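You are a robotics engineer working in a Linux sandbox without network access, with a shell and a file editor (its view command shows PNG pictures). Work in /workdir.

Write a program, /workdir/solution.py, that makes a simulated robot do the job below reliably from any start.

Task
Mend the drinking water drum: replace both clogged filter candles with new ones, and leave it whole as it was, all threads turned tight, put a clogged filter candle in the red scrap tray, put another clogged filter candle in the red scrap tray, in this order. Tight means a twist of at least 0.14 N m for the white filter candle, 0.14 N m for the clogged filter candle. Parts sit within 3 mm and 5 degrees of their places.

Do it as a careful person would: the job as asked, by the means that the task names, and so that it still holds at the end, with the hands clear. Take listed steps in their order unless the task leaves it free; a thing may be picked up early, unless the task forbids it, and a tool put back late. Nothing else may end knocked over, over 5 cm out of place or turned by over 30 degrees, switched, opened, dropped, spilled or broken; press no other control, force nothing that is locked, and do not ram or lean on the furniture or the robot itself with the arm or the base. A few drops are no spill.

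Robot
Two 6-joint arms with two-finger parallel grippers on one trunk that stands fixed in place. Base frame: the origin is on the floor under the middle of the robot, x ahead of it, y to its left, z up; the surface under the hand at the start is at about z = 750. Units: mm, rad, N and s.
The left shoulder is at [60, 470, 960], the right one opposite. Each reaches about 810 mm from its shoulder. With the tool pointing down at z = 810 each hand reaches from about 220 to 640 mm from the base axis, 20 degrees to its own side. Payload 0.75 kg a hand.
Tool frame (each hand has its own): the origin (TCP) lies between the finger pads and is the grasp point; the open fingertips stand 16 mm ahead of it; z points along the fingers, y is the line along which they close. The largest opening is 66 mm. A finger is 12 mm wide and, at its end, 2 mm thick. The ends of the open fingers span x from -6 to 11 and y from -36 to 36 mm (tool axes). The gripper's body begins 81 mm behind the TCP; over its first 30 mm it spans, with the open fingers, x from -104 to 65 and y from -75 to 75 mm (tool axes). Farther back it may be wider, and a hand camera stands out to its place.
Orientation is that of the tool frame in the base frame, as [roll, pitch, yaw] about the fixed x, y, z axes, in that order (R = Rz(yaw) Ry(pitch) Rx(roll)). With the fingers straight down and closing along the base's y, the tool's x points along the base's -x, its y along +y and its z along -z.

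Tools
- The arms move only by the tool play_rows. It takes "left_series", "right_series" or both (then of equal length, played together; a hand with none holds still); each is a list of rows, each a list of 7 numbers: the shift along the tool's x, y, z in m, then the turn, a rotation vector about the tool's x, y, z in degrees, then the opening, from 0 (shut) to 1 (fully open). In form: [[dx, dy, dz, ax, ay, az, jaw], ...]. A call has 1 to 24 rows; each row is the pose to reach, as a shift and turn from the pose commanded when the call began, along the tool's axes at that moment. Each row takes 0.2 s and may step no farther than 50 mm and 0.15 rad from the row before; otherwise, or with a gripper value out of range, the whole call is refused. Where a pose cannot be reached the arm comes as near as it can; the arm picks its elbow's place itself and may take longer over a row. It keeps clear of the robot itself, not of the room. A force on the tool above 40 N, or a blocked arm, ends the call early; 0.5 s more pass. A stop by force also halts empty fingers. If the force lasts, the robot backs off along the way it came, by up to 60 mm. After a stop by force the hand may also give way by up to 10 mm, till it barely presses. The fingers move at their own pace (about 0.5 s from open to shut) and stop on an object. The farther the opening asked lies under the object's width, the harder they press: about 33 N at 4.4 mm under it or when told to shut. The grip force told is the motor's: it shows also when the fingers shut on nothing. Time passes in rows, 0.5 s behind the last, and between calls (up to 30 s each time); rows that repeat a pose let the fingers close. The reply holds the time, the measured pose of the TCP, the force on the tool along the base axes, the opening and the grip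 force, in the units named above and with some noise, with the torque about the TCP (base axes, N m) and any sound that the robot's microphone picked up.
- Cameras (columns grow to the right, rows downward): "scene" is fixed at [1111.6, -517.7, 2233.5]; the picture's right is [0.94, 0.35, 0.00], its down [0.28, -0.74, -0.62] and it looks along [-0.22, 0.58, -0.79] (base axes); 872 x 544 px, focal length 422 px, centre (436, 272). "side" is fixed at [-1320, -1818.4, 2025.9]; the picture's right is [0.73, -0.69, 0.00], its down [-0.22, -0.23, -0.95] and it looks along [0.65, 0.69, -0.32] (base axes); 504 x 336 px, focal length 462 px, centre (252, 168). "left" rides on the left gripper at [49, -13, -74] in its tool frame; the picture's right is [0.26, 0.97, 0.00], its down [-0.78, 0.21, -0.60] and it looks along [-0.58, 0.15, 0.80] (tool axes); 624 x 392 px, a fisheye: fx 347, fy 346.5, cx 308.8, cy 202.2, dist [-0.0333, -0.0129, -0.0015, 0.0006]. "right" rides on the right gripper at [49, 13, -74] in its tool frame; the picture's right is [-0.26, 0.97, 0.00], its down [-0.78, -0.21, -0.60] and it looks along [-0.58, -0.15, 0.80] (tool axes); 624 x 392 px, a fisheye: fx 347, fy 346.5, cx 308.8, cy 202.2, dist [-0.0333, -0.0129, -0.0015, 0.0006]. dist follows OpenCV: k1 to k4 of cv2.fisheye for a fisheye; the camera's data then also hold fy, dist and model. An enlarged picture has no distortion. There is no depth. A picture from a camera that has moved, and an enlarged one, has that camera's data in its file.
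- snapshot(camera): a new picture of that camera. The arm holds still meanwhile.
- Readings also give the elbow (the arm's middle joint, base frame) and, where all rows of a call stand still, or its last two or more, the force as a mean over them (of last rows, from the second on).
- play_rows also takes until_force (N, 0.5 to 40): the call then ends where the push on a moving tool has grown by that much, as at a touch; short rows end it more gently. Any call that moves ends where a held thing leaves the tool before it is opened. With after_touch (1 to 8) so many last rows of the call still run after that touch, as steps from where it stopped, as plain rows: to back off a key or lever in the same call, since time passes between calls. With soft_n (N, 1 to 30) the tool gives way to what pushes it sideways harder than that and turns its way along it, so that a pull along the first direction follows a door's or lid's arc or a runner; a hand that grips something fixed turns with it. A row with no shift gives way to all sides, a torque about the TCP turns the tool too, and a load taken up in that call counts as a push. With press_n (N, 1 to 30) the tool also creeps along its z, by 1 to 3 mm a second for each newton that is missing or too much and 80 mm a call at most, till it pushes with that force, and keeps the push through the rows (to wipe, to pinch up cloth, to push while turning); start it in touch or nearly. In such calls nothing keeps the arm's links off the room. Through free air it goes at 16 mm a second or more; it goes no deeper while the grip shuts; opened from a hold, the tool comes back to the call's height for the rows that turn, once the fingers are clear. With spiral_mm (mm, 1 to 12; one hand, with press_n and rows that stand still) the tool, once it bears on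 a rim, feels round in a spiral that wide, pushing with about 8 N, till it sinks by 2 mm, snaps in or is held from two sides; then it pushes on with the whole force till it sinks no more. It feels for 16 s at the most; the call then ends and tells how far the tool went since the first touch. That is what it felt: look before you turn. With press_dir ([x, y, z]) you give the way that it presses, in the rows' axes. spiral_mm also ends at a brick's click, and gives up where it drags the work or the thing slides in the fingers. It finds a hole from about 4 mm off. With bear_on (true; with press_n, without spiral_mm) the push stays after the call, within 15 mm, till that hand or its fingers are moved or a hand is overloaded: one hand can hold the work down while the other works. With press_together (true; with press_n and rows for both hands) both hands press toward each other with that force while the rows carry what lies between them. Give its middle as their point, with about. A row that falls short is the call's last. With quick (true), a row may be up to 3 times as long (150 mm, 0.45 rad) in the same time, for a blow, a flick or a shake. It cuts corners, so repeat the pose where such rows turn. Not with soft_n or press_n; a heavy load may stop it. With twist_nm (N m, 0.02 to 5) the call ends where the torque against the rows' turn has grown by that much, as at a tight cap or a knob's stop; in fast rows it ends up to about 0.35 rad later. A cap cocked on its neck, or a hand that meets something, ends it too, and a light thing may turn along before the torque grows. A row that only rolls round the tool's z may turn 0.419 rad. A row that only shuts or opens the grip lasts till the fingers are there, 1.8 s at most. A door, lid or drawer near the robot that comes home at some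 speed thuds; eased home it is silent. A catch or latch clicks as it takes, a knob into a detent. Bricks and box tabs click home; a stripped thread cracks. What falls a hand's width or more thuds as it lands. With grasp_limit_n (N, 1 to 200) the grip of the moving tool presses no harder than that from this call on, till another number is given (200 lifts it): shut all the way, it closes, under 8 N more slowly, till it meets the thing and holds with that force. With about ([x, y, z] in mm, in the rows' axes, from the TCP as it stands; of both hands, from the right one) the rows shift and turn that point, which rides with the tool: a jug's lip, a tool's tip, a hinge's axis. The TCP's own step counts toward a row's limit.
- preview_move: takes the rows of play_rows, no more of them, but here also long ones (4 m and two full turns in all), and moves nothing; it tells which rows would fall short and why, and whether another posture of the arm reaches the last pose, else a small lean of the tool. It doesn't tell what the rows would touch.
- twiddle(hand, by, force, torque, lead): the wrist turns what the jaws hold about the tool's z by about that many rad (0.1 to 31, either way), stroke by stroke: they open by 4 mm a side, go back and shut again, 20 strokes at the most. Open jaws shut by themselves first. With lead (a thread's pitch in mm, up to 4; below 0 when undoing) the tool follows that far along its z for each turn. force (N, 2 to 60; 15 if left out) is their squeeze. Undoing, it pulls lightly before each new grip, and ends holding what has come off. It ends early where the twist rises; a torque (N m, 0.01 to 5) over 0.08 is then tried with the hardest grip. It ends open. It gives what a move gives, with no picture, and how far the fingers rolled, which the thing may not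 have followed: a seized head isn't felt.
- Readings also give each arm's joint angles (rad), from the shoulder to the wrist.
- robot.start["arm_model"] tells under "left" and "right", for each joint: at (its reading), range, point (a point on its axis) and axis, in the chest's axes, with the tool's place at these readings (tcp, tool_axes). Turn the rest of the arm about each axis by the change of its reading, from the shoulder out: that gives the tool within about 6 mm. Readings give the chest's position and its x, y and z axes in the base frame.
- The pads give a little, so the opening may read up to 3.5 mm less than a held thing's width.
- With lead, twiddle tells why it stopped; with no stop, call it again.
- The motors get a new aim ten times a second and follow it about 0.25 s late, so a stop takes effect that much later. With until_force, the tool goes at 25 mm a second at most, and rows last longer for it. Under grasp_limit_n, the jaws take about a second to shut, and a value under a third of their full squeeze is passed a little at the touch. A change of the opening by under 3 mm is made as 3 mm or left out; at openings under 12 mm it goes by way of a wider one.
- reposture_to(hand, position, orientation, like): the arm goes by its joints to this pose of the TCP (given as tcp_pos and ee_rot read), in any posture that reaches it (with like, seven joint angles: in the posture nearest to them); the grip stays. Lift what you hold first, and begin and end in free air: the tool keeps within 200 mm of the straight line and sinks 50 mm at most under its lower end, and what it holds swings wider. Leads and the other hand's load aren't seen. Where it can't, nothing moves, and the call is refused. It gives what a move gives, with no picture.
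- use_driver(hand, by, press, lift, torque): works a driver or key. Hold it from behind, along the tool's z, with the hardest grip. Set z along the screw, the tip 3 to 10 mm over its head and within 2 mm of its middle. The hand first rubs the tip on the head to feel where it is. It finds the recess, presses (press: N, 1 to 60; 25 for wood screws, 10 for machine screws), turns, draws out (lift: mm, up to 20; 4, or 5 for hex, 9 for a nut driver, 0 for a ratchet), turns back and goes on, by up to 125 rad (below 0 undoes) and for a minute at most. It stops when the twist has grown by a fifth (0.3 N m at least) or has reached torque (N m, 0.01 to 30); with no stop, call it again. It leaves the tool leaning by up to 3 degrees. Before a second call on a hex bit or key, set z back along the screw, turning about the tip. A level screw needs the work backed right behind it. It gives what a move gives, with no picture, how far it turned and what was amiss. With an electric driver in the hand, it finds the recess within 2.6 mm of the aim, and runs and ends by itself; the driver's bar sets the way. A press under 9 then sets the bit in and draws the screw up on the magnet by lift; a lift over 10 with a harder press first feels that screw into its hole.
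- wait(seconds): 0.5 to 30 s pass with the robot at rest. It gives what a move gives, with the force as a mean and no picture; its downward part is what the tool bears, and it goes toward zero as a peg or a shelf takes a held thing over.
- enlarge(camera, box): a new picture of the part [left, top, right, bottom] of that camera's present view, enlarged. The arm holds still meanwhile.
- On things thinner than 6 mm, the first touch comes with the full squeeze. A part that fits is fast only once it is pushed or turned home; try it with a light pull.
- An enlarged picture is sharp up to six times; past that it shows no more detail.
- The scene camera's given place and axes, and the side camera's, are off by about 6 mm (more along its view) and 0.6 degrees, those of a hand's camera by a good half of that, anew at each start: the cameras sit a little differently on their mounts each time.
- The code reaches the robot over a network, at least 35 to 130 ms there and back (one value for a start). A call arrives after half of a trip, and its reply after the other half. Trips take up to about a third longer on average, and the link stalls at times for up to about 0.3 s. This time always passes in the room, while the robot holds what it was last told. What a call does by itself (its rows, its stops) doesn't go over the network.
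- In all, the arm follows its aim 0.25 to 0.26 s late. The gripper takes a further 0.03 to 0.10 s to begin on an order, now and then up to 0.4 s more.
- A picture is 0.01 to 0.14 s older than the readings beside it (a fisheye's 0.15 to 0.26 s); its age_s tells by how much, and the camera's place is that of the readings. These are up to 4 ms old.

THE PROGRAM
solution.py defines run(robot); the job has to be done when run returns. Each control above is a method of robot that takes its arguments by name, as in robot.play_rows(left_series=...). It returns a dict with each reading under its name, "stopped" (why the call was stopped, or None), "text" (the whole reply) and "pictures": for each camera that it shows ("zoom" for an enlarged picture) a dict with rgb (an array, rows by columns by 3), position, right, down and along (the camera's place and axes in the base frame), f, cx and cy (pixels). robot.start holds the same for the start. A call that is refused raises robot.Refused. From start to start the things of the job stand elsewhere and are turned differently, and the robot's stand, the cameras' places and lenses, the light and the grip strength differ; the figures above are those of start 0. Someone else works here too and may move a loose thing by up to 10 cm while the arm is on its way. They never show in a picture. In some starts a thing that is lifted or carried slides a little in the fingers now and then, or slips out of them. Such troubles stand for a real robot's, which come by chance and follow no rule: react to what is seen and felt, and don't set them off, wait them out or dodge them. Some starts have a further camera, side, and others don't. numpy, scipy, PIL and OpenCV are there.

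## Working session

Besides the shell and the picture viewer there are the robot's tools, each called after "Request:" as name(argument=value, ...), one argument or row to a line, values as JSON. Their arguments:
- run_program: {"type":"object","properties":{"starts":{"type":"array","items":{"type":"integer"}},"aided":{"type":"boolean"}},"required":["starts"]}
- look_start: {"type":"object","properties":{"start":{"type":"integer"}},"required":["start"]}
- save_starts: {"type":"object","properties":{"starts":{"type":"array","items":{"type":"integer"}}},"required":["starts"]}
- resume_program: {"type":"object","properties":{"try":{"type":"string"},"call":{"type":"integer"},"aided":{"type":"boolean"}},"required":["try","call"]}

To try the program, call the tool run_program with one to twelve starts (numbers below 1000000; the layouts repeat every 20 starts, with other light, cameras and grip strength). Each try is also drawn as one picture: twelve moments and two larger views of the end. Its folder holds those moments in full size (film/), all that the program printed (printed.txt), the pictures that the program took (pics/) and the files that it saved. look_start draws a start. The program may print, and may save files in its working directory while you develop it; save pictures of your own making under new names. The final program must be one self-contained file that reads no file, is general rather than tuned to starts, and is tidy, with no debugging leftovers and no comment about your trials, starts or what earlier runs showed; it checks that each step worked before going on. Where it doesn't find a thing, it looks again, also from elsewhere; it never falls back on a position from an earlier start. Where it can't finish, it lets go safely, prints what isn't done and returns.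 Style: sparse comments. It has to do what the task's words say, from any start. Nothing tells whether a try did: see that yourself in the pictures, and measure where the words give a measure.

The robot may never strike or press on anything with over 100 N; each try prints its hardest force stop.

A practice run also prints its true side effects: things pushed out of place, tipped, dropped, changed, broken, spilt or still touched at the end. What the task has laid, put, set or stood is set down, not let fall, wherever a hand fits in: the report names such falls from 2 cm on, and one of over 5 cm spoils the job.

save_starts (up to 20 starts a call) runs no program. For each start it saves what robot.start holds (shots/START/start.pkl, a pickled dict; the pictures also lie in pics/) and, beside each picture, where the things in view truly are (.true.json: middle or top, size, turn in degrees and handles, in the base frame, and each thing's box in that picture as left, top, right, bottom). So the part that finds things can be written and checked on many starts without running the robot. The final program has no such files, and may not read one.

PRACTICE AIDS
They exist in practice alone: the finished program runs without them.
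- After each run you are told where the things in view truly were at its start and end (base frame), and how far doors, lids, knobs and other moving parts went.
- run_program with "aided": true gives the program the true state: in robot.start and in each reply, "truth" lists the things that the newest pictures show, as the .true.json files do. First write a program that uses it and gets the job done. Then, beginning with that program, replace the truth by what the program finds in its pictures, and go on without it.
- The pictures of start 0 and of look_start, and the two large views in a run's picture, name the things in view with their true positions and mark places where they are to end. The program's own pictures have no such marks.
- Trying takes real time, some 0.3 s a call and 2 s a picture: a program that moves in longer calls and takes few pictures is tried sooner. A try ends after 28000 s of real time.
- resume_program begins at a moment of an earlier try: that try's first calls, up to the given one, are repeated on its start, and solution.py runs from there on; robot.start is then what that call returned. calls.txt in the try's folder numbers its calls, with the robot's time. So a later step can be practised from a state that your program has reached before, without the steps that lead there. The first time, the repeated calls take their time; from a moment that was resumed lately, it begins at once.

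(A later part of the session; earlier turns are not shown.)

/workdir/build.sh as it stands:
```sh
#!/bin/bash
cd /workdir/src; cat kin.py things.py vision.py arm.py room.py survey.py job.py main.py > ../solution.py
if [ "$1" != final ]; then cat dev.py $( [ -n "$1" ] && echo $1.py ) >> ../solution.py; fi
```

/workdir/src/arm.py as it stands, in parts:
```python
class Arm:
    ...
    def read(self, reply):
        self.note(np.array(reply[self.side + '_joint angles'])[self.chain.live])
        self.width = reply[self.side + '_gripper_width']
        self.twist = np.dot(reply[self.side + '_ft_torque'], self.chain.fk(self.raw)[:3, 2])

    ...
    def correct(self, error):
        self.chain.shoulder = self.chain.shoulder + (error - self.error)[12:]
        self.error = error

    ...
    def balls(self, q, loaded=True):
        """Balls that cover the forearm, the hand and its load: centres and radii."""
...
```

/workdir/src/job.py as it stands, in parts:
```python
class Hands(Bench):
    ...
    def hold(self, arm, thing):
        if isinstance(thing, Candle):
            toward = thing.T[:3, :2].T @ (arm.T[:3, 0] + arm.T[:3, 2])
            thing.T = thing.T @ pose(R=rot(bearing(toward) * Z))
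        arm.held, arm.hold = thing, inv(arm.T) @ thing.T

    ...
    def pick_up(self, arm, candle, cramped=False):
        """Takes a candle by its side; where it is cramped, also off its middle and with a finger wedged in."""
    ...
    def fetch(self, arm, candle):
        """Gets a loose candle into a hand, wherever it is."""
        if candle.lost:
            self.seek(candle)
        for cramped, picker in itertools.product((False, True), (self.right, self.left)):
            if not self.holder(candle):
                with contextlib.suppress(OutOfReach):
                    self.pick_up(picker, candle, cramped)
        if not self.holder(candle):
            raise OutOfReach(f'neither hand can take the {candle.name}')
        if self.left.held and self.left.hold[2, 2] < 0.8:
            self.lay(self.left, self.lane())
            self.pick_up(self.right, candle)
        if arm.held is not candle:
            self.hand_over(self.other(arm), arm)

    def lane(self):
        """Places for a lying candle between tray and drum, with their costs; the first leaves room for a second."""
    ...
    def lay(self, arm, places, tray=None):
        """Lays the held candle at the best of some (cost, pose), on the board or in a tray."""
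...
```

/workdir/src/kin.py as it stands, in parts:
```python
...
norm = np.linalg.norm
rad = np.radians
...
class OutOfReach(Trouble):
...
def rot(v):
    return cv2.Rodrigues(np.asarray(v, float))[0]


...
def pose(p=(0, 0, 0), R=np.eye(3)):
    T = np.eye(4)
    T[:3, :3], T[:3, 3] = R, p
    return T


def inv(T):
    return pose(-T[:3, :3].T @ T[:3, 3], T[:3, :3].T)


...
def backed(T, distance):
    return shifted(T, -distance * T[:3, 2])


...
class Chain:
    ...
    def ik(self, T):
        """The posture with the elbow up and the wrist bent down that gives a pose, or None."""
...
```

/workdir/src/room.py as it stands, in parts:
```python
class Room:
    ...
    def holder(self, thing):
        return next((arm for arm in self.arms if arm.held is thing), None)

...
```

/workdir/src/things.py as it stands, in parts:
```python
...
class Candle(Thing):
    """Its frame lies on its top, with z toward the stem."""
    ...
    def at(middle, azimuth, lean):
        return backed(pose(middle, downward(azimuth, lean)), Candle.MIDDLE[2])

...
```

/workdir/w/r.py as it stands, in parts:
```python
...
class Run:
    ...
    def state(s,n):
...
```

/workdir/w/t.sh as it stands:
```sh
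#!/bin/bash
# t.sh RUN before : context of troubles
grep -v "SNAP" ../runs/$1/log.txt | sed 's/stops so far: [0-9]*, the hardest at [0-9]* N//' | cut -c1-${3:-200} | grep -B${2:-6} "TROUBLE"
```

```bash
cd /workdir/w; sed -n 245,304p fake_0.txt | cut -c1-200
```

```text
#162 t306.2 close_on.move r 6 [335.0, -285.0, 822.0] q [0.12 0.37 2.61 1.98 0.98 0.17] F [0, 0, 0] tw 0.0 w 66.0 
#163 t307.2 close_on.grip r 2 [335.0, -285.0, 822.0] q [0.12 0.37 2.61 1.98 0.98 0.17] F [0, 0, 0] tw 0.0 w 45 
#164 t309.2 pick_up.move r 7 [335.0, -285.0, 882.0] q [0.12 0.08 2.62 1.79 0.89 0.5 ] F [0, 0, 0] tw 0.0 w 45 
#165 SNAP r fetch.hand_over
     track new0 0.75/133 [ 335.  -285.   886.5] tilt 0.0 moved [-0.  0. -0.] 
#166 t312.0 hand_over.go r 11 [339.5, -284.5, 1017.8] q [ 0.12 -0.37  2.62  1.79  0.89  0.5 ] F [0, 0, 0] tw 0.0 w 45 
#167 t316.8 hand_over.go r 21 [348.2, -77.0, 1082.2] q [0.74 0.08 1.57 0.62 1.01 1.46] F [0, 0, 0] tw 0.0 w 45 
#168 t319.6 hand_over.go r 11 [352.4, -73.2, 862.3] q [0.74 0.53 1.57 0.62 1.01 1.46] F [0, 0, 0] tw 0.0 w 45 
#169 t320.6 hand_over.press r 2 [352.4, -73.2, 862.3] q [0.74 0.53 1.57 0.62 1.01 1.46] F [0, 0, 0] tw 0.0 w 45 
FAKE slip new0
#170 SNAP r fetch.hand_over
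     track new0 0.00/0 [351.2 -71.2 866.2] tilt 30.0 moved [0. 0. 0.] UNSURE
     find new0 0.75/114 [368.4 -22.1 784. ] tilt 90.0
!! TROUBLE the left hand has no room or reach ['fit', 'put_in', 'fetch', 'hand_over', 'wrapped', 'choose']
FAKE close right -24
FAKE close right -19
FAKE close right -19
#171 t321.8 recover.move r 3 [352.4, -73.2, 877.3] q [0.74 0.51 1.56 0.6  1.04 1.48] F [0, 0, 0] tw 0.0 w 0 
== fit [0] try 1 t321.8
     plan [ 0.89  0.41  1.16  0.    1.57 -0.84] [ 358. -101. 1013.] [ 0.  0. -1.]
#172 t327.2 look_at.go r 24 [351.9, -84.6, 958.9] q [ 0.84  0.44  1.3   0.21  1.38 -0.02] F [0, 0, 0] tw 0.0 w 0 
#173 t330.4 look_at.go r 13 [358.2, -101.1, 1013.4] q [ 0.89  0.41  1.16  0.    1.57 -0.84] F [0, 0, 0] tw 0.0 w 0 
#174 SNAP r seek.look_at
     find new0 0.70/55 [368.4 -22.1 784. ] tilt 90.0
     track new0 0.70/55 [368.4 -22.1 784. ] tilt 90.0 moved [0. 0. 0.] 
#175 t335.2 park.go r 21 [341.5, -382.9, 1276.5] q [ 0.3  -0.45  1.4   0.    1.5  -0.  ] F [0, 0, 0] tw 0.0 w 0 
     plan [ 1.07  0.53  1.52 -0.18  0.88  0.67] [348. -24. 847.] [ 0.23  0.12 -0.97]
#176 t336.2 close_on.grip r 2 [341.5, -382.9, 1276.5] q [ 0.3  -0.45  1.4   0.    1.5  -0.  ] F [0, 0, 0] tw 0.0 w 66.0 
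#177 t341.6 close_on.go r 24 [330.7, -33.4, 859.6] q [ 1.07  0.53  1.52 -0.18  0.88  0.67] F [0, 0, 0] tw 0.0 w 66.0 
#178 t342.4 close_on.go r 1 [330.7, -33.4, 859.6] q [ 1.07  0.53  1.52 -0.18  0.88  0.67] F [0, 0, 0] tw 0.0 w 66.0 
#179 SNAP r close_on.see
     track new0 0.75/115 [368.4 -22.1 784. ] tilt 90.0 moved [0. 0. 0.] 
#180 t343.8 close_on.move r 4 [337.4, -29.9, 830.4] q [ 1.06  0.59  1.51 -0.19  0.83  0.68] F [0, 0, 0] tw 0.0 w 66.0 
#181 SNAP r close_on.see
     track new0 0.76/140 [368.4 -22.1 784. ] tilt 90.0 moved [0. 0. 0.] 
#182 t345.6 close_on.move r 6 [347.6, -24.3, 786.9] q [ 1.05  0.7   1.48 -0.2   0.75  0.68] F [0, 0, 0] tw 0.0 w 66.0 
#183 t346.6 close_on.grip r 2 [347.6, -24.3, 786.9] q [ 1.05  0.7   1.48 -0.2   0.75  0.68] F [0, 0, 0] tw 0.0 w 45 
FAKE close right -22
FAKE close right -17
FAKE close right -11
#184 t348.6 pick_up.move r 7 [347.6, -24.3, 846.9] q [ 1.05  0.6   1.44 -0.18  0.89  0.64] F [0, 0, 0] tw 0.0 w 45 
#185 SNAP r fetch.hand_over
     track new0 0.77/193 [368.4 -22.1 844. ] tilt 90.0 moved [-0.  0.  0.] 
#186 t353.4 hand_over.go r 21 [398.3, -18.1, 949.6] q [0.68 0.61 1.25 0.86 1.18 1.37] F [0, 0, 0] tw 0.0 w 45 
#187 t355.2 hand_over.go r 6 [394.2, -21.3, 884.1] q [0.68 0.73 1.25 0.86 1.18 1.37] F [0, 0, 0] tw 0.0 w 45 
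#188 t356.2 hand_over.press r 2 [394.2, -21.3, 884.1] q [0.68 0.73 1.25 0.86 1.18 1.37] F [0, 0, 0] tw 0.0 w 45 
#189 SNAP r fetch.hand_over
     track new0 0.77/193 [390.9 -31.5 866. ] tilt 30.0 moved [-0.  0.  0.] 
!! TROUBLE the left hand has no room or reach ['fit', 'put_in', 'fetch', 'hand_over', 'wrapped', 'choose']
#190 t357.4 recover.move r 3 [394.2, -21.3, 899.1] q [0.68 0.71 1.24 0.85 1.2  1.4 ] F [0, 0, 0] tw 0.0 w 45 
== fit [0] try 2 t357.4
#191 SNAP r fetch.hand_over
     track new0 0.77/193 [390.9 -31.5 881. ] tilt 30.0 moved [ 0.  0. -0.] 
#192 t359.2 hand_over.go r 6 [394.2, -61.3, 884.1] q [0.62 0.65 1.4  0.87 1.18 1.28] F [0, 0, 0] tw 0.0 w 45 
#193 t360.2 hand_over.press r 2 [394.2, -61.3, 884.1] q [0.62 0.65 1.4  0.87 1.18 1.28] F [0, 0, 0] tw 0.0 w 45 
#194 SNAP r fetch.hand_over
     track new0 0.77/193 [390.9 -71.5 866. ] tilt 30.0 moved [ 0. -0.  0.] 
!! TROUBLE the left hand has no room or reach ['fit', 'put_in', 'fetch', 'hand_over', 'wrapped', 'choose']
#195 t361.4 recover.move r 3 [394.2, -61.3, 899.1] q [0.62 0.63 1.38 0.86 1.2  1.31] F [0, 0, 0] tw 0.0 w 45 
== fit [0] try 3 t361.4
```

```bash
cd /workdir/w; cat > t41.py <<'E'
from r import *
names='f1a f2a f3a f4a f1b f2b f3b f4b h1 h2 h3 h4 wrist cam b1 b2 a0 a1 a2 a3 a4 a5'.split()
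R=Run('014_start20'); j=R.job; R.state(201)
for a in j.arms: a.correct(a.error*0); a.held=None
C=Candle.at((390,-30,866),rad(-70),rad(30))
for s in (45,52,60,68,72,84,100):
  for lean in (0,-10,-5,5,10):
    TL=C@pose(23*Z,rot(rad(lean)*Y)); TR=C@pose(68*Z,rot(rad(s)*Y))
    out=[]
    for back in (0,45,75):
        B=[a.balls(a.chain.ik(T)) for a,T in zip(j.arms,(backed(TL,back),TR))]
        d=norm(B[0][0][:,None]-B[1][0],axis=2)-B[0][1][:,None]-B[1][1]
        o=np.argsort(d.ravel())[:2]
        out.append(' '.join(f"{names[i//len(names)]}/{names[i%len(names)]}:{d.ravel()[i]:.0f}" for i in o))
    print(s,lean,' | '.join(out))
E
python t41.py
```

```text
45 0 b1/wrist:-10 b1/a0:-6 | f2a/cam:8 f1a/cam:12 | f1a/cam:18 f2a/cam:24
45 -10 f4a/cam:4 f1b/f3b:4 | f2a/cam:13 f1a/cam:16 | f1a/cam:25 f2a/cam:30
45 -5 b1/wrist:0 f4a/cam:1 | f2a/cam:10 f1a/cam:14 | f1a/cam:21 f2a/cam:27
45 5 b1/wrist:-20 b1/a0:-15 | b1/a0:-2 f2a/cam:5 | f1a/cam:15 b1/a0:20
45 10 b1/wrist:-30 b1/a0:-22 | b1/a0:-16 f2a/cam:3 | b1/a0:5 f1a/cam:13
52 0 f4a/cam:6 b1/wrist:7 | f2a/cam:16 f1a/cam:19 | f1a/cam:26 f2a/cam:31
52 -10 f1a/f3a:7 f1b/f3b:7 | f2a/cam:22 f1a/cam:24 | f1a/cam:34 f2a/cam:39
52 -5 f1a/f3a:8 f1b/f3b:8 | f2a/cam:19 f1a/cam:22 | f1a/cam:30 f2a/cam:35
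52 5 b1/wrist:-4 f4a/cam:3 | f2a/cam:12 f1a/cam:17 | f1a/cam:23 f2a/cam:28
52 10 b1/wrist:-14 b1/a0:-7 | b1/a0:8 f2a/cam:10 | f1a/cam:19 f2a/cam:24
60 0 f1a/f3a:12 f1b/f3b:12 | f2a/cam:26 f1a/cam:29 | f1a/cam:37 f2a/cam:41
60 -10 f1a/f3a:11 f1b/f3b:11 | f2a/cam:33 f1a/cam:34 | f1a/cam:45 f2a/cam:50
60 -5 f1a/f3a:12 f1b/f3b:12 | f2a/cam:29 f1a/cam:31 | f1a/cam:41 f2a/cam:46
60 5 f4a/cam:12 f1b/f3b:13 | f2a/cam:22 f1a/cam:26 | f1a/cam:33 f2a/cam:37
60 10 b1/wrist:5 f4a/cam:9 | f2a/cam:19 f3a/cam:23 | f1a/cam:29 f2a/cam:33
68 0 f1a/f3a:16 f1b/f3b:16 | f2a/cam:37 f1a/cam:39 | f1a/cam:49 f2a/cam:52
68 -10 f1a/f3a:14 f1b/f3b:14 | f2a/cam:44 f1a/cam:44 | f1a/cam:57 f2a/cam:62
68 -5 f1a/f3a:15 f1b/f3b:15 | f2a/cam:40 f1a/cam:42 | f1a/cam:53 f2a/cam:57
68 5 f1a/f3a:16 f1b/f3b:16 | f2a/cam:33 f1a/cam:36 | f1a/cam:45 f2a/cam:48
68 10 f1b/f3b:17 f1a/f3a:17 | f2a/cam:30 f1a/cam:33 | f1a/cam:40 f2a/cam:43
72 0 f1a/f3a:17 f1b/f3b:17 | f2a/cam:42 f1a/cam:44 | f1a/cam:55 f2a/cam:58
72 -10 f1a/f3a:16 f1b/f3b:16 | f1a/cam:49 f2a/cam:50 | f1a/cam:63 f2a/cam:68
72 -5 f1a/f3a:16 f1b/f3b:16 | f2a/cam:46 f1a/cam:47 | f1a/cam:59 f2a/cam:63
72 5 f1a/f3a:18 f1b/f3b:18 | f2a/cam:39 f1a/cam:41 | f1a/cam:50 f2a/cam:54
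72 10 f1b/f3b:19 f1a/f3a:19 | f2a/cam:35 f1a/cam:38 | f1a/cam:46 f2a/cam:49
84 0 f1b/f2b:20 f1a/f2a:20 | f1a/cam:59 f2a/cam:59 | f1a/cam:73 f2a/cam:76
84 -10 f1b/f2b:20 f1a/f2a:20 | f1a/f3a:62 f1b/f3b:62 | f1a/cam:81 f2a/cam:85
84 -5 f1b/f2b:20 f1a/f2a:20 | f1a/cam:62 f1b/f3b:62 | f1a/cam:77 f2a/cam:81
84 5 f1b/f2b:20 f1a/f2a:20 | f2a/cam:56 f1a/cam:56 | f1a/cam:68 f2a/cam:71
84 10 f1b/f2b:21 f1a/f2a:21 | f2a/cam:52 f1a/cam:54 | f1a/cam:64 f2a/cam:67
100 0 f1a/f2a:21 f1b/f2b:21 | f1a/f1a:66 f1b/f1b:66 | f1a/cam:95 f1a/f1a:95
100 -10 f1a/f2a:21 f1b/f2b:21 | f1a/f1a:64 f1b/f1b:64 | f1a/f1a:94 f1b/f1b:94
100 -5 f1a/f2a:21 f1b/f2b:21 | f1a/f1a:65 f1b/f1b:65 | f1a/f1a:95 f1b/f1b:95
100 5 f1a/f1a:21 f1b/f1b:21 | f1a/f2a:66 f1b/f2b:66 | f1a/cam:91 f2a/cam:95
100 10 f1a/f1a:21 f1b/f1b:21 | f1a/f2a:65 f1b/f2b:65 | f1a/cam:87 f2a/cam:90
```

```bash
cd /workdir/w; sed 's/^run(F)/_ch=Job.choose\ndef ch(s,arm,options,skip=(),least=-3):\n    try: return _ch(s,arm,options,skip,least)\n    except OutOfReach:\n        if len(options)<8 and F.n>180:\n            for c,P in options:\n                Q=[arm.solve(T) for T in P]; print(c,[round(arm.chain.stretch(T)) for T in P],Q[-1],None if any(q is None for q in Q) else s.gaps(arm,Q,skip).min(0).round())\n            sys.exit()\n        raise\nJob.choose=ch\nrun(F)/' fake.py > fake2.py; timeout 500 python fake2.py 0 130=slip,0,0,1 170=slip,30,20,0.5 2>&1 | tail -12
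```

```text
Trouble: the clogged candle slipped out of the left hand.
Trouble: the left hand has no room or reach.
0.0 [128, 123, 112] [ 0.97  0.53  1.43  0.06  0.66 -0.11] [ -7.   1.  13.  24.   2.   7.  17.  33.  68.  48.  38.  45.  69.  83.  18.  39. 112. 156. 176. 203. 194. 179.]
1.6666666666666667 [151, 143, 128] [ 0.97  0.5   1.52  0.09  0.51 -0.14] [ -7.   1.  14.  29.   1.   7.  18.  35.  73.  54.  45.  51.  76.  82.  23.  46. 118. 149. 174. 204. 190. 181.]
1.6666666666666667 [104, 101, 95] [ 0.98  0.57  1.33  0.04  0.8  -0.09] [ -6.   1.  12.  20.   2.   7.  15.  29.  63.  42.  31.  39.  63.  84.  15.  34. 106. 161. 178. 200. 198. 177.]
3.3333333333333335 [174, 163, 144] [ 0.97  0.47  1.6   0.14  0.37 -0.19] [ -8.   1.  15.  33.   1.   7.  19.  37.  77.  59.  51.  57.  83.  80.  27.  52. 119. 141. 170. 198. 187. 183.]
3.3333333333333335 [80, 80, 78] [ 0.98  0.62  1.22  0.03  0.95 -0.08] [ -5.   1.  11.  15.   3.   6.  14.  26.  58.  36.  25.  32.  56.  79.  13.  28.  99. 152. 178. 195. 202. 174.]
```

```bash
cd /workdir && python - <<'E'
def sub(f,a,b,n=1):
    s=open(f).read(); assert s.count(a)==1,(f,a,s.count(a)); open(f,'w').write(s.replace(a,b))
J='src/job.py'
sub(J,"""        if not self.holder(candle):
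            raise OutOfReach(f'neither hand can take the {candle.name}')
        if self.left.held and self.left.hold[2, 2] < 0.8:
            self.lay(self.left, self.lane())
            self.pick_up(self.right, candle)
""","""        holder = self.holder(candle)
        if not holder:
            raise OutOfReach(f'neither hand can take the {candle.name}')
        upright, depth = inv(holder.hold)[2, 2:]
        if upright < 0.8 if holder is self.left else arm is self.left and (upright > 0.68 or depth < 56):
            self.lay(holder, self.lane())
            self.pick_up(self.right, candle)
""")
E
./build.sh; cd w; (timeout 560 python fake.py 0 130=slip,0,0,1 170=slip,30,20,0.5 360=drum,60,-40 535=slip,0,60,2 545=tray,40,50 most=20 2>&1 | tail -12) & (timeout 560 python fake.py 2 72=slip,0,0,0 172=slip,40,30,2 300=clogged0,40,-30 500=slip,0,0,0 most=20 2>&1 | tail -12); wait; grep -h "FAKE slip\|FAKE mov\|TROUBLE\|^==" fake_0.txt fake_2.txt | cut -c1-170
```

```text
Trouble: the new candle slipped out of the right hand.
Trouble: the clogged candle has moved.
Done.
2 t 880 calls 565 {'new0': [0, 0], 'new1': [1, np.float64(2.220446049250313e-16)]} {'lid': [0.0, -0.0, 210.0], 'clogged0': [-4.0, 43.0, 25.0], 'clogged1': [-4.0, -43.0, 25.0]}
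Trouble: the clogged candle slipped out of the left hand.
Trouble: the left hand has no room or reach.
Done.
0 t 945 calls 594 {'new0': [0, 0], 'new1': [1, 0]} {'lid': [0.0, -0.0, 210.0], 'clogged0': [-4.0, -43.0, 25.0], 'clogged1': [-4.0, 43.0, 25.0]}
== wrapped [] try 0 t0
== open_drum [] try 0 t114.8
== find_sockets [] try 0 t136.2
== take_out [0] try 0 t141.2
== lay_aside ['clogged0'] try 0 t231.2
FAKE slip clogged0
!! TROUBLE the clogged candle slipped out of the left hand ['lay_aside', 'fetch', 'hand_over', 'close_on', 'go', 'sweep', 'follow', 'play', 'ended', 'check_loads']
== lay_aside ['clogged0'] try 1 t252.4
== fit [0] try 0 t291.2
FAKE slip new0
!! TROUBLE the left hand has no room or reach ['fit', 'put_in', 'fetch', 'hand_over', 'wrapped', 'choose']
== fit [0] try 1 t321.8
== take_out [1] try 0 t500.8
== lay_aside ['clogged1'] try 0 t586.6
FAKE moved ['drum', '60', '-40']
== fit [1] try 0 t636.4
== close_drum [] try 0 t821.4
FAKE moved ['tray', '40', '50']
== scrap ['clogged1'] try 0 t877.4
== scrap ['clogged0'] try 0 t911.8
== clear [] try 0 t940.4
== wrapped [] try 0 t0
== open_drum [] try 0 t114.4
== find_sockets [] try 0 t138.6
== take_out [0] try 0 t144.0
== lay_aside ['clogged0'] try 0 t234.0
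== fit [0] try 0 t281.6
FAKE slip new0
!! TROUBLE the new candle slipped out of the right hand ['fit', 'put_in', 'fetch', 'hand_over', 'close_on', 'grip', 'play', 'ended', 'check_loads']
== fit [0] try 1 t321.8
FAKE moved ['clogged0', '40', '-30']
== take_out [1] try 0 t498.0
== lay_aside ['clogged1'] try 0 t583.8
== fit [1] try 0 t630.4
== close_drum [] try 0 t780.0
== scrap ['clogged1'] try 0 t811.2
== scrap ['clogged0'] try 0 t840.6
!! TROUBLE the clogged candle has moved ['scrap', 'fetch', 'pick_up', 'close_on']
== scrap ['clogged0'] try 1 t848.4
== clear [] try 0 t875.4
```

```bash
cd /workdir/w; for p in "15 14" "19 7"; do for n in $p; do (timeout 280 python fake.py $n 2>&1 | tail -3) & done; wait; done; grep -h "TROUBLE\|FAKE" fake_15.txt fake_14.txt fake_19.txt fake_7.txt | sort | uniq -c
```

```text
Done.
14 t 837 calls 527 {'new0': [0, 0], 'new1': [1, np.float64(2.220446049250313e-16)]} {'lid': [0.0, -0.0, 210.0], 'clogged0': [4.0, -43.0, 25.0], 'clogged1': [4.0, 43.0, 25.0]}
Done.
15 t 836 calls 529 {'new0': [0, 0], 'new1': [1, 0]} {'lid': [0.0, -0.0, 210.0], 'clogged0': [-4.0, -43.0, 25.0], 'clogged1': [4.0, 43.0, 25.0]}
Done.
19 t 809 calls 516 {'new0': [0, 0], 'new1': [1, 0]} {'lid': [0.0, -0.0, 210.0], 'clogged0': [4.0, 43.0, 25.0], 'clogged1': [-4.0, -43.0, 25.0]}
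Done.
7 t 810 calls 514 {'new0': [0, 0], 'new1': [1, np.float64(2.220446049250313e-16)]} {'lid': [0.0, -0.0, 210.0], 'clogged0': [4.0, 43.0, 25.0], 'clogged1': [-4.0, -43.0, 25.0]}
```

```bash
cd /workdir && cp -r src old/src_ctx5b && ./build.sh && python -c "import ast;ast.parse(open('solution.py').read())" && echo ok
```

```text
ok
```

Request:
run_program(
  starts=[25,22,27,31,39,23,33,34,35,36,37,38],
  aided=true,
)

```text
start 25: the program ran to its end; ended at 494 s after 228 calls; force stops 0; side effects: none; picture: runs/015_start25/film.png
truly, at the start (base frame, mm): drum lid middle [480.0, 350.0, 930.0], turned -90.0 degrees; white filter candle middle [385.0, -95.0, 826.0], turned -90.0 degrees; white filter candle middle [385.0, -185.0, 826.0], turned -90.0 degrees; scrap top [523.0, -135.0, 763.0], turned -90.0 degrees; red scrap tray middle [523.0, -135.0, 786.0], turned -90.0 degrees; filter drum middle [480.0, 350.0, 838.0], turned -90.0 degrees
truly, at the end (base frame, mm): drum lid middle [657.0, 530.0, 780.0], turned -90.0 degrees; white filter candle middle [385.0, -95.0, 826.0], turned -90.0 degrees; white filter candle middle [473.0, 57.0, 783.0], turned 146.0 degrees; clogged filter candle middle [476.0, 401.0, 849.0], turned -92.0 degrees; clogged filter candle middle [380.0, 104.0, 783.0], turned 173.0 degrees; scrap top [523.0, -135.0, 763.0], turned -90.0 degrees
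Trouble: the left hand has no room or reach.
Trouble: the left hand has no room or reach.
Trouble: the left hand has no room or reach.
Trouble: the left hand has no room or reach.
Trouble: the left hand has no room or reach.
Not done: screw a new candle tight into the far socket; unscrew the near clogged candle; lay it aside; screw a new candle tight into the near socket; put the lid back; put a clogged candle in the tray; put the other one in the tray; take the hands clear

start 22: the program ran to its end; ended at 949 s after 532 calls; force stops 0; side effects: none; picture: runs/015_start22/film.png
truly, at the start (base frame, mm): drum lid middle [530.0, 250.0, 930.0], turned -90.0 degrees; white filter candle middle [435.0, -195.0, 826.0], turned -90.0 degrees; white filter candle middle [435.0, -285.0, 826.0], turned -90.0 degrees; scrap top [573.0, -235.0, 763.0], turned -90.0 degrees; red scrap tray middle [573.0, -235.0, 786.0], turned -90.0 degrees
truly, at the end (base frame, mm): drum lid middle [702.0, 432.0, 780.0], turned -90.0 degrees; white filter candle middle [434.0, 76.0, 783.0], turned 125.0 degrees; white filter candle middle [529.0, 195.0, 849.0], turned 22.0 degrees; clogged filter candle middle [535.0, -53.0, 783.0], turned 140.0 degrees; clogged filter candle middle [480.0, 16.0, 783.0], turned 148.0 degrees; scrap top [573.0, -235.0, 763.0], turned -90.0 degrees
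Trouble: the left hand has no room or reach.
Trouble: the left hand has no room or reach.
Trouble: the left hand has no room or reach.
Trouble: the left hand has no room or reach.
Trouble: the left hand has no room or reach.
Not done: screw a new candle tight into the near socket; put the lid back; put a clogged candle in the tray; put the other one in the tray; take the hands clear

start 27: the program ran to its end; ended at 1251 s after 688 calls; force stops 0; side effects: none; picture: runs/015_start27/film.png
truly, at the start (base frame, mm): drum lid middle [430.0, 350.0, 930.0], turned -90.0 degrees; white filter candle middle [335.0, -95.0, 826.0], turned -90.0 degrees; white filter candle middle [335.0, -185.0, 826.0], turned -90.0 degrees; scrap top [473.0, -135.0, 763.0], turned -90.0 degrees; filter drum middle [430.0, 350.0, 838.0], turned -90.0 degrees; red scrap tray middle [473.0, -135.0, 786.0], turned -90.0 degrees; filter board middle [565.0, 150.0, 762.0], turned -90.0 degrees
truly, at the end (base frame, mm): drum lid middle [426.0, 358.0, 930.0], turned -88.0 degrees; white filter candle middle [426.0, 409.0, 849.0], turned 78.0 degrees; white filter candle middle [426.0, 309.0, 849.0], turned 15.0 degrees; clogged filter candle middle [475.0, -91.0, 787.0], turned -100.0 degrees; clogged filter candle middle [483.0, -176.0, 787.0], turned 86.0 degrees; scrap top [474.0, -134.0, 763.0], turned -90.0 degrees
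Done.

start 31: the program ran to its end; ended at 1178 s after 669 calls; force stops 0; side effects: none; picture: runs/015_start31/film.png
truly, at the start (base frame, mm): drum lid middle [480.0, 200.0, 930.0], turned -90.0 degrees; white filter candle middle [385.0, -245.0, 826.0], turned -90.0 degrees; white filter candle middle [385.0, -335.0, 826.0], turned -90.0 degrees; scrap top [523.0, -285.0, 763.0], turned -90.0 degrees; filter drum middle [480.0, 200.0, 838.0], turned -90.0 degrees; red scrap tray middle [523.0, -285.0, 786.0], turned -90.0 degrees; filter board middle [615.0, 0.0, 762.0], turned -90.0 degrees
truly, at the end (base frame, mm): drum lid middle [465.0, 220.0, 930.0], turned -90.0 degrees; white filter candle middle [464.0, 270.0, 849.0], turned 52.0 degrees; white filter candle middle [462.0, 170.0, 849.0], turned 20.0 degrees; clogged filter candle middle [525.0, -243.0, 787.0], turned 98.0 degrees; clogged filter candle middle [524.0, -326.0, 787.0], turned -99.0 degrees; scrap top [525.0, -284.0, 763.0], turned -90.0 degrees
Done.

start 39: the program ran to its end; ended at 1136 s after 635 calls; force stops 0; side effects: none; picture: runs/015_start39/film.png
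truly, at the start (base frame, mm): drum lid middle [530.0, 350.0, 930.0], turned -90.0 degrees; white filter candle middle [435.0, -95.0, 826.0], turned -90.0 degrees; white filter candle middle [435.0, -185.0, 826.0], turned -90.0 degrees; scrap top [573.0, -135.0, 763.0], turned -90.0 degrees; filter drum middle [530.0, 350.0, 838.0], turned -90.0 degrees; red scrap tray middle [573.0, -135.0, 786.0], turned -90.0 degrees
truly, at the end (base frame, mm): drum lid middle [535.0, 360.0, 930.0], turned -90.0 degrees; white filter candle middle [533.0, 409.0, 849.0], turned -116.0 degrees; white filter candle middle [533.0, 309.0, 849.0], turned 69.0 degrees; clogged filter candle middle [596.0, -195.0, 788.0], turned -109.0 degrees; clogged filter candle middle [590.0, -109.0, 787.0], turned 111.0 degrees; scrap top [585.0, -155.0, 763.0], turned -88.0 degrees
Done.

start 23: the program ran to its end; ended at 1176 s after 663 calls; force stops 0; side effects: none; picture: runs/015_start23/film.png
truly, at the start (base frame, mm): drum lid middle [430.0, 150.0, 930.0], turned -90.0 degrees; white filter candle middle [335.0, -295.0, 826.0], turned -90.0 degrees; white filter candle middle [335.0, -385.0, 826.0], turned -90.0 degrees; scrap top [473.0, -335.0, 763.0], turned -90.0 degrees; red scrap tray middle [473.0, -335.0, 786.0], turned -90.0 degrees; filter board middle [565.0, -50.0, 762.0], turned -90.0 degrees; filter drum middle [430.0, 150.0, 838.0], turned -90.0 degrees
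truly, at the end (base frame, mm): drum lid middle [431.0, 155.0, 930.0], turned -92.0 degrees; white filter candle middle [433.0, 204.0, 849.0], turned 56.0 degrees; white filter candle middle [425.0, 105.0, 849.0], turned 12.0 degrees; clogged filter candle middle [472.0, -290.0, 787.0], turned -98.0 degrees; clogged filter candle middle [475.0, -380.0, 787.0], turned 80.0 degrees; scrap top [474.0, -335.0, 763.0], turned -90.0 degrees
Done.

start 33: the program ran to its end; ended at 1216 s after 676 calls; force stops 0; side effects: none; picture: runs/015_start33/film.png
truly, at the start (base frame, mm): drum lid middle [430.0, 150.0, 930.0], turned -90.0 degrees; white filter candle middle [335.0, -295.0, 826.0], turned -90.0 degrees; white filter candle middle [335.0, -385.0, 826.0], turned -90.0 degrees; scrap top [473.0, -335.0, 763.0], turned -90.0 degrees; filter drum middle [430.0, 150.0, 838.0], turned -90.0 degrees; red scrap tray middle [473.0, -335.0, 786.0], turned -90.0 degrees; filter board middle [565.0, -50.0, 762.0], turned -90.0 degrees
truly, at the end (base frame, mm): drum lid middle [409.0, 166.0, 930.0], turned -87.0 degrees; white filter candle middle [407.0, 217.0, 849.0], turned 71.0 degrees; white filter candle middle [411.0, 118.0, 849.0], turned 3.0 degrees; clogged filter candle middle [473.0, -283.0, 787.0], turned 82.0 degrees; clogged filter candle middle [474.0, -368.0, 787.0], turned -98.0 degrees; scrap top [474.0, -334.0, 763.0], turned -90.0 degrees
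Trouble: the clogged candle slipped out of the right hand.
Done.

start 34: the program ran to its end; ended at 1199 s after 695 calls; force stops 0; side effects: none; picture: runs/015_start34/film.png
truly, at the start (base frame, mm): drum lid middle [430.0, 200.0, 930.0], turned -90.0 degrees; white filter candle middle [335.0, -245.0, 826.0], turned -90.0 degrees; white filter candle middle [335.0, -335.0, 826.0], turned -90.0 degrees; scrap top [473.0, -285.0, 763.0], turned -90.0 degrees; filter drum middle [430.0, 200.0, 838.0], turned -90.0 degrees; red scrap tray middle [473.0, -285.0, 786.0], turned -90.0 degrees; filter board middle [565.0, 0.0, 762.0], turned -90.0 degrees
truly, at the end (base frame, mm): drum lid middle [414.0, 206.0, 930.0], turned -91.0 degrees; white filter candle middle [413.0, 257.0, 849.0], turned 137.0 degrees; white filter candle middle [410.0, 157.0, 849.0], turned -8.0 degrees; clogged filter candle middle [476.0, -244.0, 787.0], turned 98.0 degrees; clogged filter candle middle [476.0, -327.0, 787.0], turned -98.0 degrees; scrap top [475.0, -284.0, 763.0], turned -90.0 degrees
Done.

start 35: the program ran to its end; ended at 1193 s after 685 calls; force stops 1, the hardest at 40 N; side effects: none; picture: runs/015_start35/film.png
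truly, at the start (base frame, mm): drum lid middle [480.0, 150.0, 930.0], turned -90.0 degrees; white filter candle middle [385.0, -295.0, 826.0], turned -90.0 degrees; white filter candle middle [385.0, -385.0, 826.0], turned -90.0 degrees; scrap top [523.0, -335.0, 763.0], turned -90.0 degrees; red scrap tray middle [523.0, -335.0, 786.0], turned -90.0 degrees
truly, at the end (base frame, mm): drum lid middle [487.0, 155.0, 930.0], turned -91.0 degrees; white filter candle middle [489.0, 205.0, 849.0], turned 52.0 degrees; white filter candle middle [481.0, 105.0, 849.0], turned 23.0 degrees; clogged filter candle middle [525.0, -294.0, 787.0], turned 99.0 degrees; clogged filter candle middle [527.0, -381.0, 787.0], turned 80.0 degrees; scrap top [525.0, -334.0, 763.0], turned -90.0 degrees
Done.

start 36: the program ran to its end; ended at 1174 s after 653 calls; force stops 0; side effects: none; picture: runs/015_start36/film.png
truly, at the start (base frame, mm): drum lid middle [530.0, 300.0, 930.0], turned -90.0 degrees; white filter candle middle [435.0, -145.0, 826.0], turned -90.0 degrees; white filter candle middle [435.0, -235.0, 826.0], turned -90.0 degrees; scrap top [573.0, -185.0, 763.0], turned -90.0 degrees; filter drum middle [530.0, 300.0, 838.0], turned -90.0 degrees; red scrap tray middle [573.0, -185.0, 786.0], turned -90.0 degrees
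truly, at the end (base frame, mm): drum lid middle [525.0, 298.0, 930.0], turned -89.0 degrees; white filter candle middle [523.0, 350.0, 849.0], turned -108.0 degrees; white filter candle middle [523.0, 250.0, 849.0], turned 61.0 degrees; clogged filter candle middle [587.0, -229.0, 788.0], turned 87.0 degrees; clogged filter candle middle [585.0, -146.0, 787.0], turned 109.0 degrees; scrap top [575.0, -184.0, 763.0], turned -90.0 degrees
Done.

start 37: the program ran to its end; ended at 1272 s after 723 calls; force stops 0; side effects: none; picture: runs/015_start37/film.png
truly, at the start (base frame, mm): drum lid middle [430.0, 250.0, 930.0], turned -90.0 degrees; white filter candle middle [335.0, -195.0, 826.0], turned -90.0 degrees; white filter candle middle [335.0, -285.0, 826.0], turned -90.0 degrees; scrap top [473.0, -235.0, 763.0], turned -90.0 degrees; filter drum middle [430.0, 250.0, 838.0], turned -90.0 degrees; red scrap tray middle [473.0, -235.0, 786.0], turned -90.0 degrees; filter board middle [565.0, 50.0, 762.0], turned -90.0 degrees
truly, at the end (base frame, mm): drum lid middle [422.0, 258.0, 930.0], turned -85.0 degrees; white filter candle middle [420.0, 306.0, 849.0], turned 151.0 degrees; white filter candle middle [423.0, 207.0, 849.0], turned -21.0 degrees; clogged filter candle middle [474.0, -193.0, 788.0], turned 110.0 degrees; clogged filter candle middle [482.0, -270.0, 787.0], turned -99.0 degrees; scrap top [476.0, -234.0, 763.0], turned -90.0 degrees
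Trouble: the clogged candle slipped out of the right hand.
Done.

start 38: the program ran to its end; ended at 1210 s after 695 calls; force stops 0; side effects: none; picture: runs/015_start38/film.png
truly, at the start (base frame, mm): drum lid middle [530.0, 250.0, 930.0], turned -90.0 degrees; white filter candle middle [435.0, -195.0, 826.0], turned -90.0 degrees; white filter candle middle [435.0, -285.0, 826.0], turned -90.0 degrees; scrap top [573.0, -235.0, 763.0], turned -90.0 degrees; red scrap tray middle [573.0, -235.0, 786.0], turned -90.0 degrees
truly, at the end (base frame, mm): drum lid middle [522.0, 252.0, 930.0], turned -96.0 degrees; white filter candle middle [525.0, 301.0, 849.0], turned 86.0 degrees; white filter candle middle [518.0, 201.0, 849.0], turned 59.0 degrees; clogged filter candle middle [581.0, -186.0, 787.0], turned 82.0 degrees; clogged filter candle middle [573.0, -278.0, 787.0], turned 97.0 degrees; scrap top [574.0, -235.0, 763.0], turned -90.0 degrees
Trouble: the clogged candle slipped out of the right hand.
Done.
```

```bash
cd /workdir/w; ./t.sh 015_start25 10 210 | head -60; echo ======; ./t.sh 015_start22 14 210 | head -70
```

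```text
#178 t415.3 close_on.move r 6 [371.9, -178.5, 815.9] q [0.58 0.43 2.42 2.59 0.75 0.17] F [-6.5, -5.6, 5.6] tw -0.05 w 65.7
#179 t416.6 close_on.grip r 2 [372.3, -178.1, 816.0] q [0.58 0.43 2.41 2.6  0.75 0.17] F [-4.5, -5.8, 4.9] tw -0.03 w 44.0
#180 t418.6 pick_up.move r 7 [372.0, -180.7, 865.3] q [0.58 0.23 2.42 2.43 0.56 0.4 ] F [-1.3, -0.5, -11.5] tw 0.11 w 44.0
     track new0 0.87/132 [ 376.6 -185.2  877.1] tilt 2.3 err [-5.4  0.8  1.1] moved [-0.3 -0.3 -0. ] 
#182 t423.3 hand_over.go r 8 [381.1, -172.5, 976.0] q [ 0.59 -0.03  2.42  2.46  0.56  0.38] F [7.1, 4.1, -9.2] tw 0.01 w 44.0
#183 t428.8 hand_over.go r 24 [386.3, 37.7, 1004.4] q [0.83 0.63 0.96 0.58 1.19 1.68] F [-17.0, -17.8, -6.9] tw 0.03 w 44.0
#184 t430.6 hand_over.go r 6 [401.1, 37.5, 998.0] q [0.85 0.68 0.85 0.43 1.24 1.78] F [-17.6, -19.5, -8.1] tw -0.02 w 44.0
#185 t432.6 hand_over.go r 7 [397.8, 32.4, 855.8] q [0.85 0.92 0.84 0.42 1.24 1.78] F [-18.7, -20.5, -1.9] tw 0.01 w 44.0
#186 t433.7 hand_over.press r 2 [397.8, 32.3, 858.0] q [0.85 0.92 0.83 0.42 1.25 1.78] F [-17.7, -18.3, -2.4] tw 0.0 w 44.0
     track new0 0.90/132 [392.4  29.8 868.1] tilt 29.7 err [-8.6  1.8  1.1] moved [-0.   0.   0.1] 
!! TROUBLE the left hand has no room or reach ['fit', 'put_in', 'fetch', 'hand_over', 'wrapped', 'choose']
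#188 t435.2 recover.move r 3 [396.0, 30.0, 863.8] q [0.85 0.92 0.81 0.41 1.29 1.8 ] F [-2.4, -4.3, -6.8] tw -0.04 w 44.0
== fit [0] try 1 t435.2
     track new0 0.88/132 [390.6  27.2 874.4] tilt 30.3 err [-8.4  1.2  1.4] moved [0. 0. 0.] 
#190 t437.9 hand_over.go r 8 [397.4, 31.4, 896.1] q [0.89 0.73 1.06 0.34 1.03 2.23] F [17.0, 19.3, -2.2] tw -0.01 w 44.0
#191 t438.9 hand_over.press r 2 [397.3, 31.5, 894.8] q [0.89 0.73 1.07 0.33 1.02 2.24] F [7.8, 8.5, -1.7] tw 0.02 w 44.0
     track new0 0.85/132 [392.2  28.3 903.2] tilt 30.1 err [-8.8  1.3  1.2] moved [ 0.  0. -0.] 
!! TROUBLE the left hand has no room or reach ['fit', 'put_in', 'fetch', 'hand_over', 'wrapped', 'choose']
#193 t440.5 recover.move r 3 [397.6, 31.1, 906.6] q [0.89 0.72 1.04 0.32 1.06 2.26] F [0.5, 1.0, -9.3] tw 0.04 w 44.0
== fit [0] try 2 t440.5
     track new0 0.82/132 [392.   27.9 915. ] tilt 30.4 err [-9.   0.9  1. ] moved [-0.1  0.  -0. ] 
#195 t442.7 hand_over.go r 6 [438.3, 29.2, 857.4] q [0.83 0.88 0.93 0.35 1.03 2.16] F [-17.7, -18.0, -0.8] tw -0.01 w 44.0
#196 t443.8 hand_over.press r 2 [438.4, 29.4, 857.0] q [0.83 0.88 0.93 0.35 1.03 2.16] F [5.2, 4.9, -3.9] tw -0.02 w 44.0
     track new0 0.85/134 [432.8  26.1 865.2] tilt 29.9 err [-8.2  1.1  1.2] moved [-0. -0.  0.] 
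!! TROUBLE the left hand has no room or reach ['fit', 'put_in', 'fetch', 'hand_over', 'wrapped', 'choose']
#198 t445.3 recover.move r 3 [440.9, 28.7, 879.5] q [0.83 0.84 0.92 0.34 1.05 2.2 ] F [-1.8, -1.4, -10.3] tw -0.01 w 44.0
== fit [0] try 3 t445.3
     track new0 0.86/134 [433.9  26.9 888.2] tilt 29.2 err [-10.1   2.9   2.2] moved [ 0.  0. -0.] 
#200 t448.1 hand_over.go r 8 [402.3, 39.6, 933.3] q [0.85 0.8  0.83 0.42 1.25 1.77] F [-1.3, -2.8, -8.9] tw -0.02 w 44.0
#201 t449.9 hand_over.go r 6 [396.2, 30.2, 853.6] q [0.85 0.92 0.85 0.43 1.24 1.76] F [0.8, 1.9, 2.6] tw 0.0 w 44.0
#202 t450.9 hand_over.press r 2 [396.5, 29.7, 853.4] q [0.85 0.92 0.85 0.43 1.24 1.76] F [0.2, 0.5, -3.2] tw -0.06 w 44.0
     track new0 0.90/134 [390.7  26.9 863.2] tilt 30.1 err [-8.3  0.9  1.2] moved [ 0.1 -0.   0.1] 
!! TROUBLE the left hand has no room or reach ['fit', 'put_in', 'fetch', 'hand_over', 'wrapped', 'choose']
#204 t452.4 recover.move r 3 [398.2, 27.7, 864.8] q [0.84 0.91 0.84 0.41 1.27 1.79] F [-3.5, -2.1, -9.6] tw -0.0 w 44.0
== fit [0] try 4 t452.4
     track new0 0.89/133 [391.4  25.8 874.9] tilt 30.0 err [-9.6  2.8  0.9] moved [ 0.  0. -0.] 
#206 t455.1 hand_over.go r 8 [398.8, 33.9, 901.9] q [0.89 0.73 1.04 0.32 1.03 2.25] F [18.1, 20.2, -2.9] tw 0.04 w 44.0
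#207 t456.2 hand_over.press r 2 [399.6, 34.6, 902.5] q [0.89 0.73 1.05 0.32 1.03 2.25] F [-4.4, -5.1, -4.2] tw 0.03 w 44.0
     track new0 0.86/133 [394.4  31.2 910.7] tilt 29.8 err [-8.6  1.2  1.7] moved [ 0.1 -0.  -0. ] 
!! TROUBLE the left hand has no room or reach ['fit', 'put_in', 'fetch', 'hand_over', 'wrapped', 'choose']
======
#482 t869.6 close_on.go r 8 [375.0, -158.7, 855.7] q [ 1.17  0.61  1.74 -1.07  1.29 -0.79] F [-1.8, -1.9, 3.9] tw 0.03 w 65.6
     track new1 0.87/122 [ 426.1 -200.   827.7] tilt 0.5 err [-8.9 -5.   1.7] moved [-0.9 -0.7  0.8] 
#484 t871.4 close_on.move r 4 [396.8, -173.9, 837.7] q [ 1.1   0.64  1.75 -1.1   1.22 -0.78] F [0.4, 4.0, 4.6] tw 0.0 w 65.6
     track new1 0.87/145 [ 426.1 -200.2  827.5] tilt 0.6 err [-8.9 -5.2  1.5] moved [-0.  -0.1 -0.2] 
#486 t873.5 close_on.move r 6 [429.3, -196.0, 815.8] q [ 1.01  0.69  1.75 -1.18  1.16 -0.75] F [-7.3, -8.3, 6.0] tw 0.02 w 65.6
#487 t875.7 close_on.grip r 2 [430.1, -195.4, 816.1] q [ 1.01  0.69  1.75 -1.18  1.16 -0.75] F [-5.9, -10.6, 6.0] tw -0.08 w 44.2
#488 t877.7 pick_up.move r 7 [426.8, -196.7, 869.6] q [ 1.01  0.56  1.75 -1.1   1.21 -0.92] F [0.4, -1.3, -9.8] tw -0.05 w 44.2
     track new1 0.81/134 [ 423.3 -200.4  881.6] tilt 2.4 err [-7.7 -5.4  2.6] moved [-0.2  2.3 -0.8] 
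#490 t884.7 hand_over.go r 24 [429.2, -156.2, 888.0] q [ 0.88  0.51  1.48 -0.48  1.17  0.56] F [-0.4, -0.7, -9.0] tw -0.13 w 44.2
#491 t890.1 hand_over.go r 24 [453.6, -68.2, 996.7] q [0.74 0.47 1.18 0.19 1.11 2.15] F [0.4, 1.9, -7.6] tw -0.08 w 44.2
#492 t891.3 hand_over.go r 3 [453.8, -65.9, 1001.6] q [0.73 0.46 1.17 0.21 1.12 2.17] F [-2.0, -0.7, -8.2] tw -0.07 w 44.2
#493 t893.7 hand_over.go r 8 [448.9, -72.9, 857.4] q [0.73 0.72 1.18 0.21 1.11 2.17] F [-13.2, -11.6, -0.7] tw -0.02 w 44.2
#494 t894.7 hand_over.press r 2 [448.6, -73.1, 857.5] q [0.73 0.72 1.18 0.21 1.11 2.17] F [-6.8, -4.8, -4.0] tw -0.02 w 44.2
     track new1 0.85/135 [441.4 -79.1 861.3] tilt 45.5 err [-8.6 -4.1  2.3] moved [ 0.  -0.2  0. ] 
!! TROUBLE the left hand has no room or reach ['fit', 'put_in', 'fetch', 'hand_over', 'wrapped', 'choose']
#496 t896.4 recover.move r 3 [448.4, -76.3, 869.2] q [0.73 0.7  1.16 0.2  1.16 2.18] F [-0.1, 0.2, -9.4] tw 0.04 w 44.2
== fit [1] try 1 t896.4
     track new1 0.85/135 [440.3 -81.2 873.2] tilt 45.8 err [-8.7 -2.2  2.2] moved [ 0.  0. -0.] 
#498 t898.4 hand_over.go r 4 [452.3, -71.8, 867.4] q [0.73 0.7  1.17 0.2  1.11 2.15] F [1.3, -0.3, 3.6] tw 0.07 w 44.2
#499 t899.4 hand_over.press r 2 [452.7, -71.5, 867.2] q [0.73 0.7  1.17 0.2  1.11 2.15] F [2.1, 1.9, -2.1] tw -0.01 w 44.2
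     track new1 0.82/135 [445.6 -77.5 870.9] tilt 44.8 err [-8.4 -3.5  1.9] moved [-0. -0.  0.] 
!! TROUBLE the left hand has no room or reach ['fit', 'put_in', 'fetch', 'hand_over', 'wrapped', 'choose']
#501 t901.1 recover.move r 3 [454.2, -71.3, 882.8] q [0.73 0.68 1.15 0.18 1.14 2.19] F [0.3, 0.8, -9.4] tw 0.02 w 44.2
== fit [1] try 2 t901.1
     track new1 0.83/136 [447.7 -77.6 886.5] tilt 45.0 err [-7.3 -3.6  2.5] moved [-0.  0. -0.] 
#503 t903.2 hand_over.go r 4 [449.4, -68.6, 862.7] q [0.73 0.71 1.17 0.21 1.11 2.15] F [2.8, 2.2, 4.7] tw -0.05 w 44.2
#504 t904.2 hand_over.press r 2 [449.3, -68.7, 861.5] q [0.73 0.71 1.18 0.21 1.1  2.15] F [9.5, 6.7, -2.5] tw -0.05 w 44.2
     track new1 0.85/135 [442.7 -75.3 865. ] tilt 44.8 err [-7.3 -4.3  2. ] moved [ 0. -0. -0.] 
!! TROUBLE the left hand has no room or reach ['fit', 'put_in', 'fetch', 'hand_over', 'wrapped', 'choose']
#506 t905.9 recover.move r 3 [449.0, -68.7, 876.2] q [0.73 0.69 1.16 0.21 1.14 2.17] F [1.1, 0.7, -9.9] tw 0.02 w 44.2
== fit [1] try 3 t905.9
     track new1 0.85/135 [442.2 -75.  879.8] tilt 44.7 err [-7.8 -4.   1.8] moved [-0. -0.  0.] 
#508 t908.6 hand_over.go r 7 [447.9, -30.8, 864.9] q [0.79 0.81 0.97 0.18 1.2  2.25] F [-15.9, -16.4, -1.1] tw 0.03 w 44.2
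#509 t909.6 hand_over.press r 2 [446.0, -31.7, 865.5] q [0.79 0.81 0.97 0.18 1.21 2.25] F [-7.0, -8.0, -4.1] tw 0.05 w 44.2
     track new1 0.84/137 [439.6 -37.9 869.3] tilt 45.7 err [-7.4 -3.9  2.3] moved [ 0. -0.  0.] 
!! TROUBLE the left hand has no room or reach ['fit', 'put_in', 'fetch', 'hand_over', 'wrapped', 'choose']
#511 t911.3 recover.move r 3 [445.1, -31.7, 881.0] q [0.79 0.8  0.95 0.18 1.25 2.26] F [0.4, 0.2, -7.7] tw -0.03 w 44.2
== fit [1] try 4 t911.3
     track new1 0.82/137 [438.9 -38.  885. ] tilt 45.5 err [-8.1 -4.   3. ] moved [-0.  0.  0.] 
#513 t913.8 hand_over.go r 6 [449.4, 10.5, 970.0] q [0.77 0.68 0.95 0.42 1.1  2.13] F [8.7, 9.1, -3.3] tw -0.02 w 44.2
#514 t915.4 hand_over.go r 5 [454.7, 13.4, 908.4] q [0.77 0.8  0.93 0.43 1.09 2.13] F [-14.6, -14.1, -2.8] tw 0.08 w 44.2
#515 t916.4 hand_over.press r 2 [454.6, 13.1, 908.6] q [0.77 0.8  0.92 0.43 1.1  2.13] F [1.9, 0.9, -2.3] tw 0.05 w 44.2
     track new1 0.84/136 [446.1   7.5 910.6] tilt 29.2 err [-8.9 -2.5  2.6] moved [ 0. -0. -0.] 
!! TROUBLE the left hand has no room or reach ['fit', 'put_in', 'fetch', 'hand_over', 'wrapped', 'choose']
```

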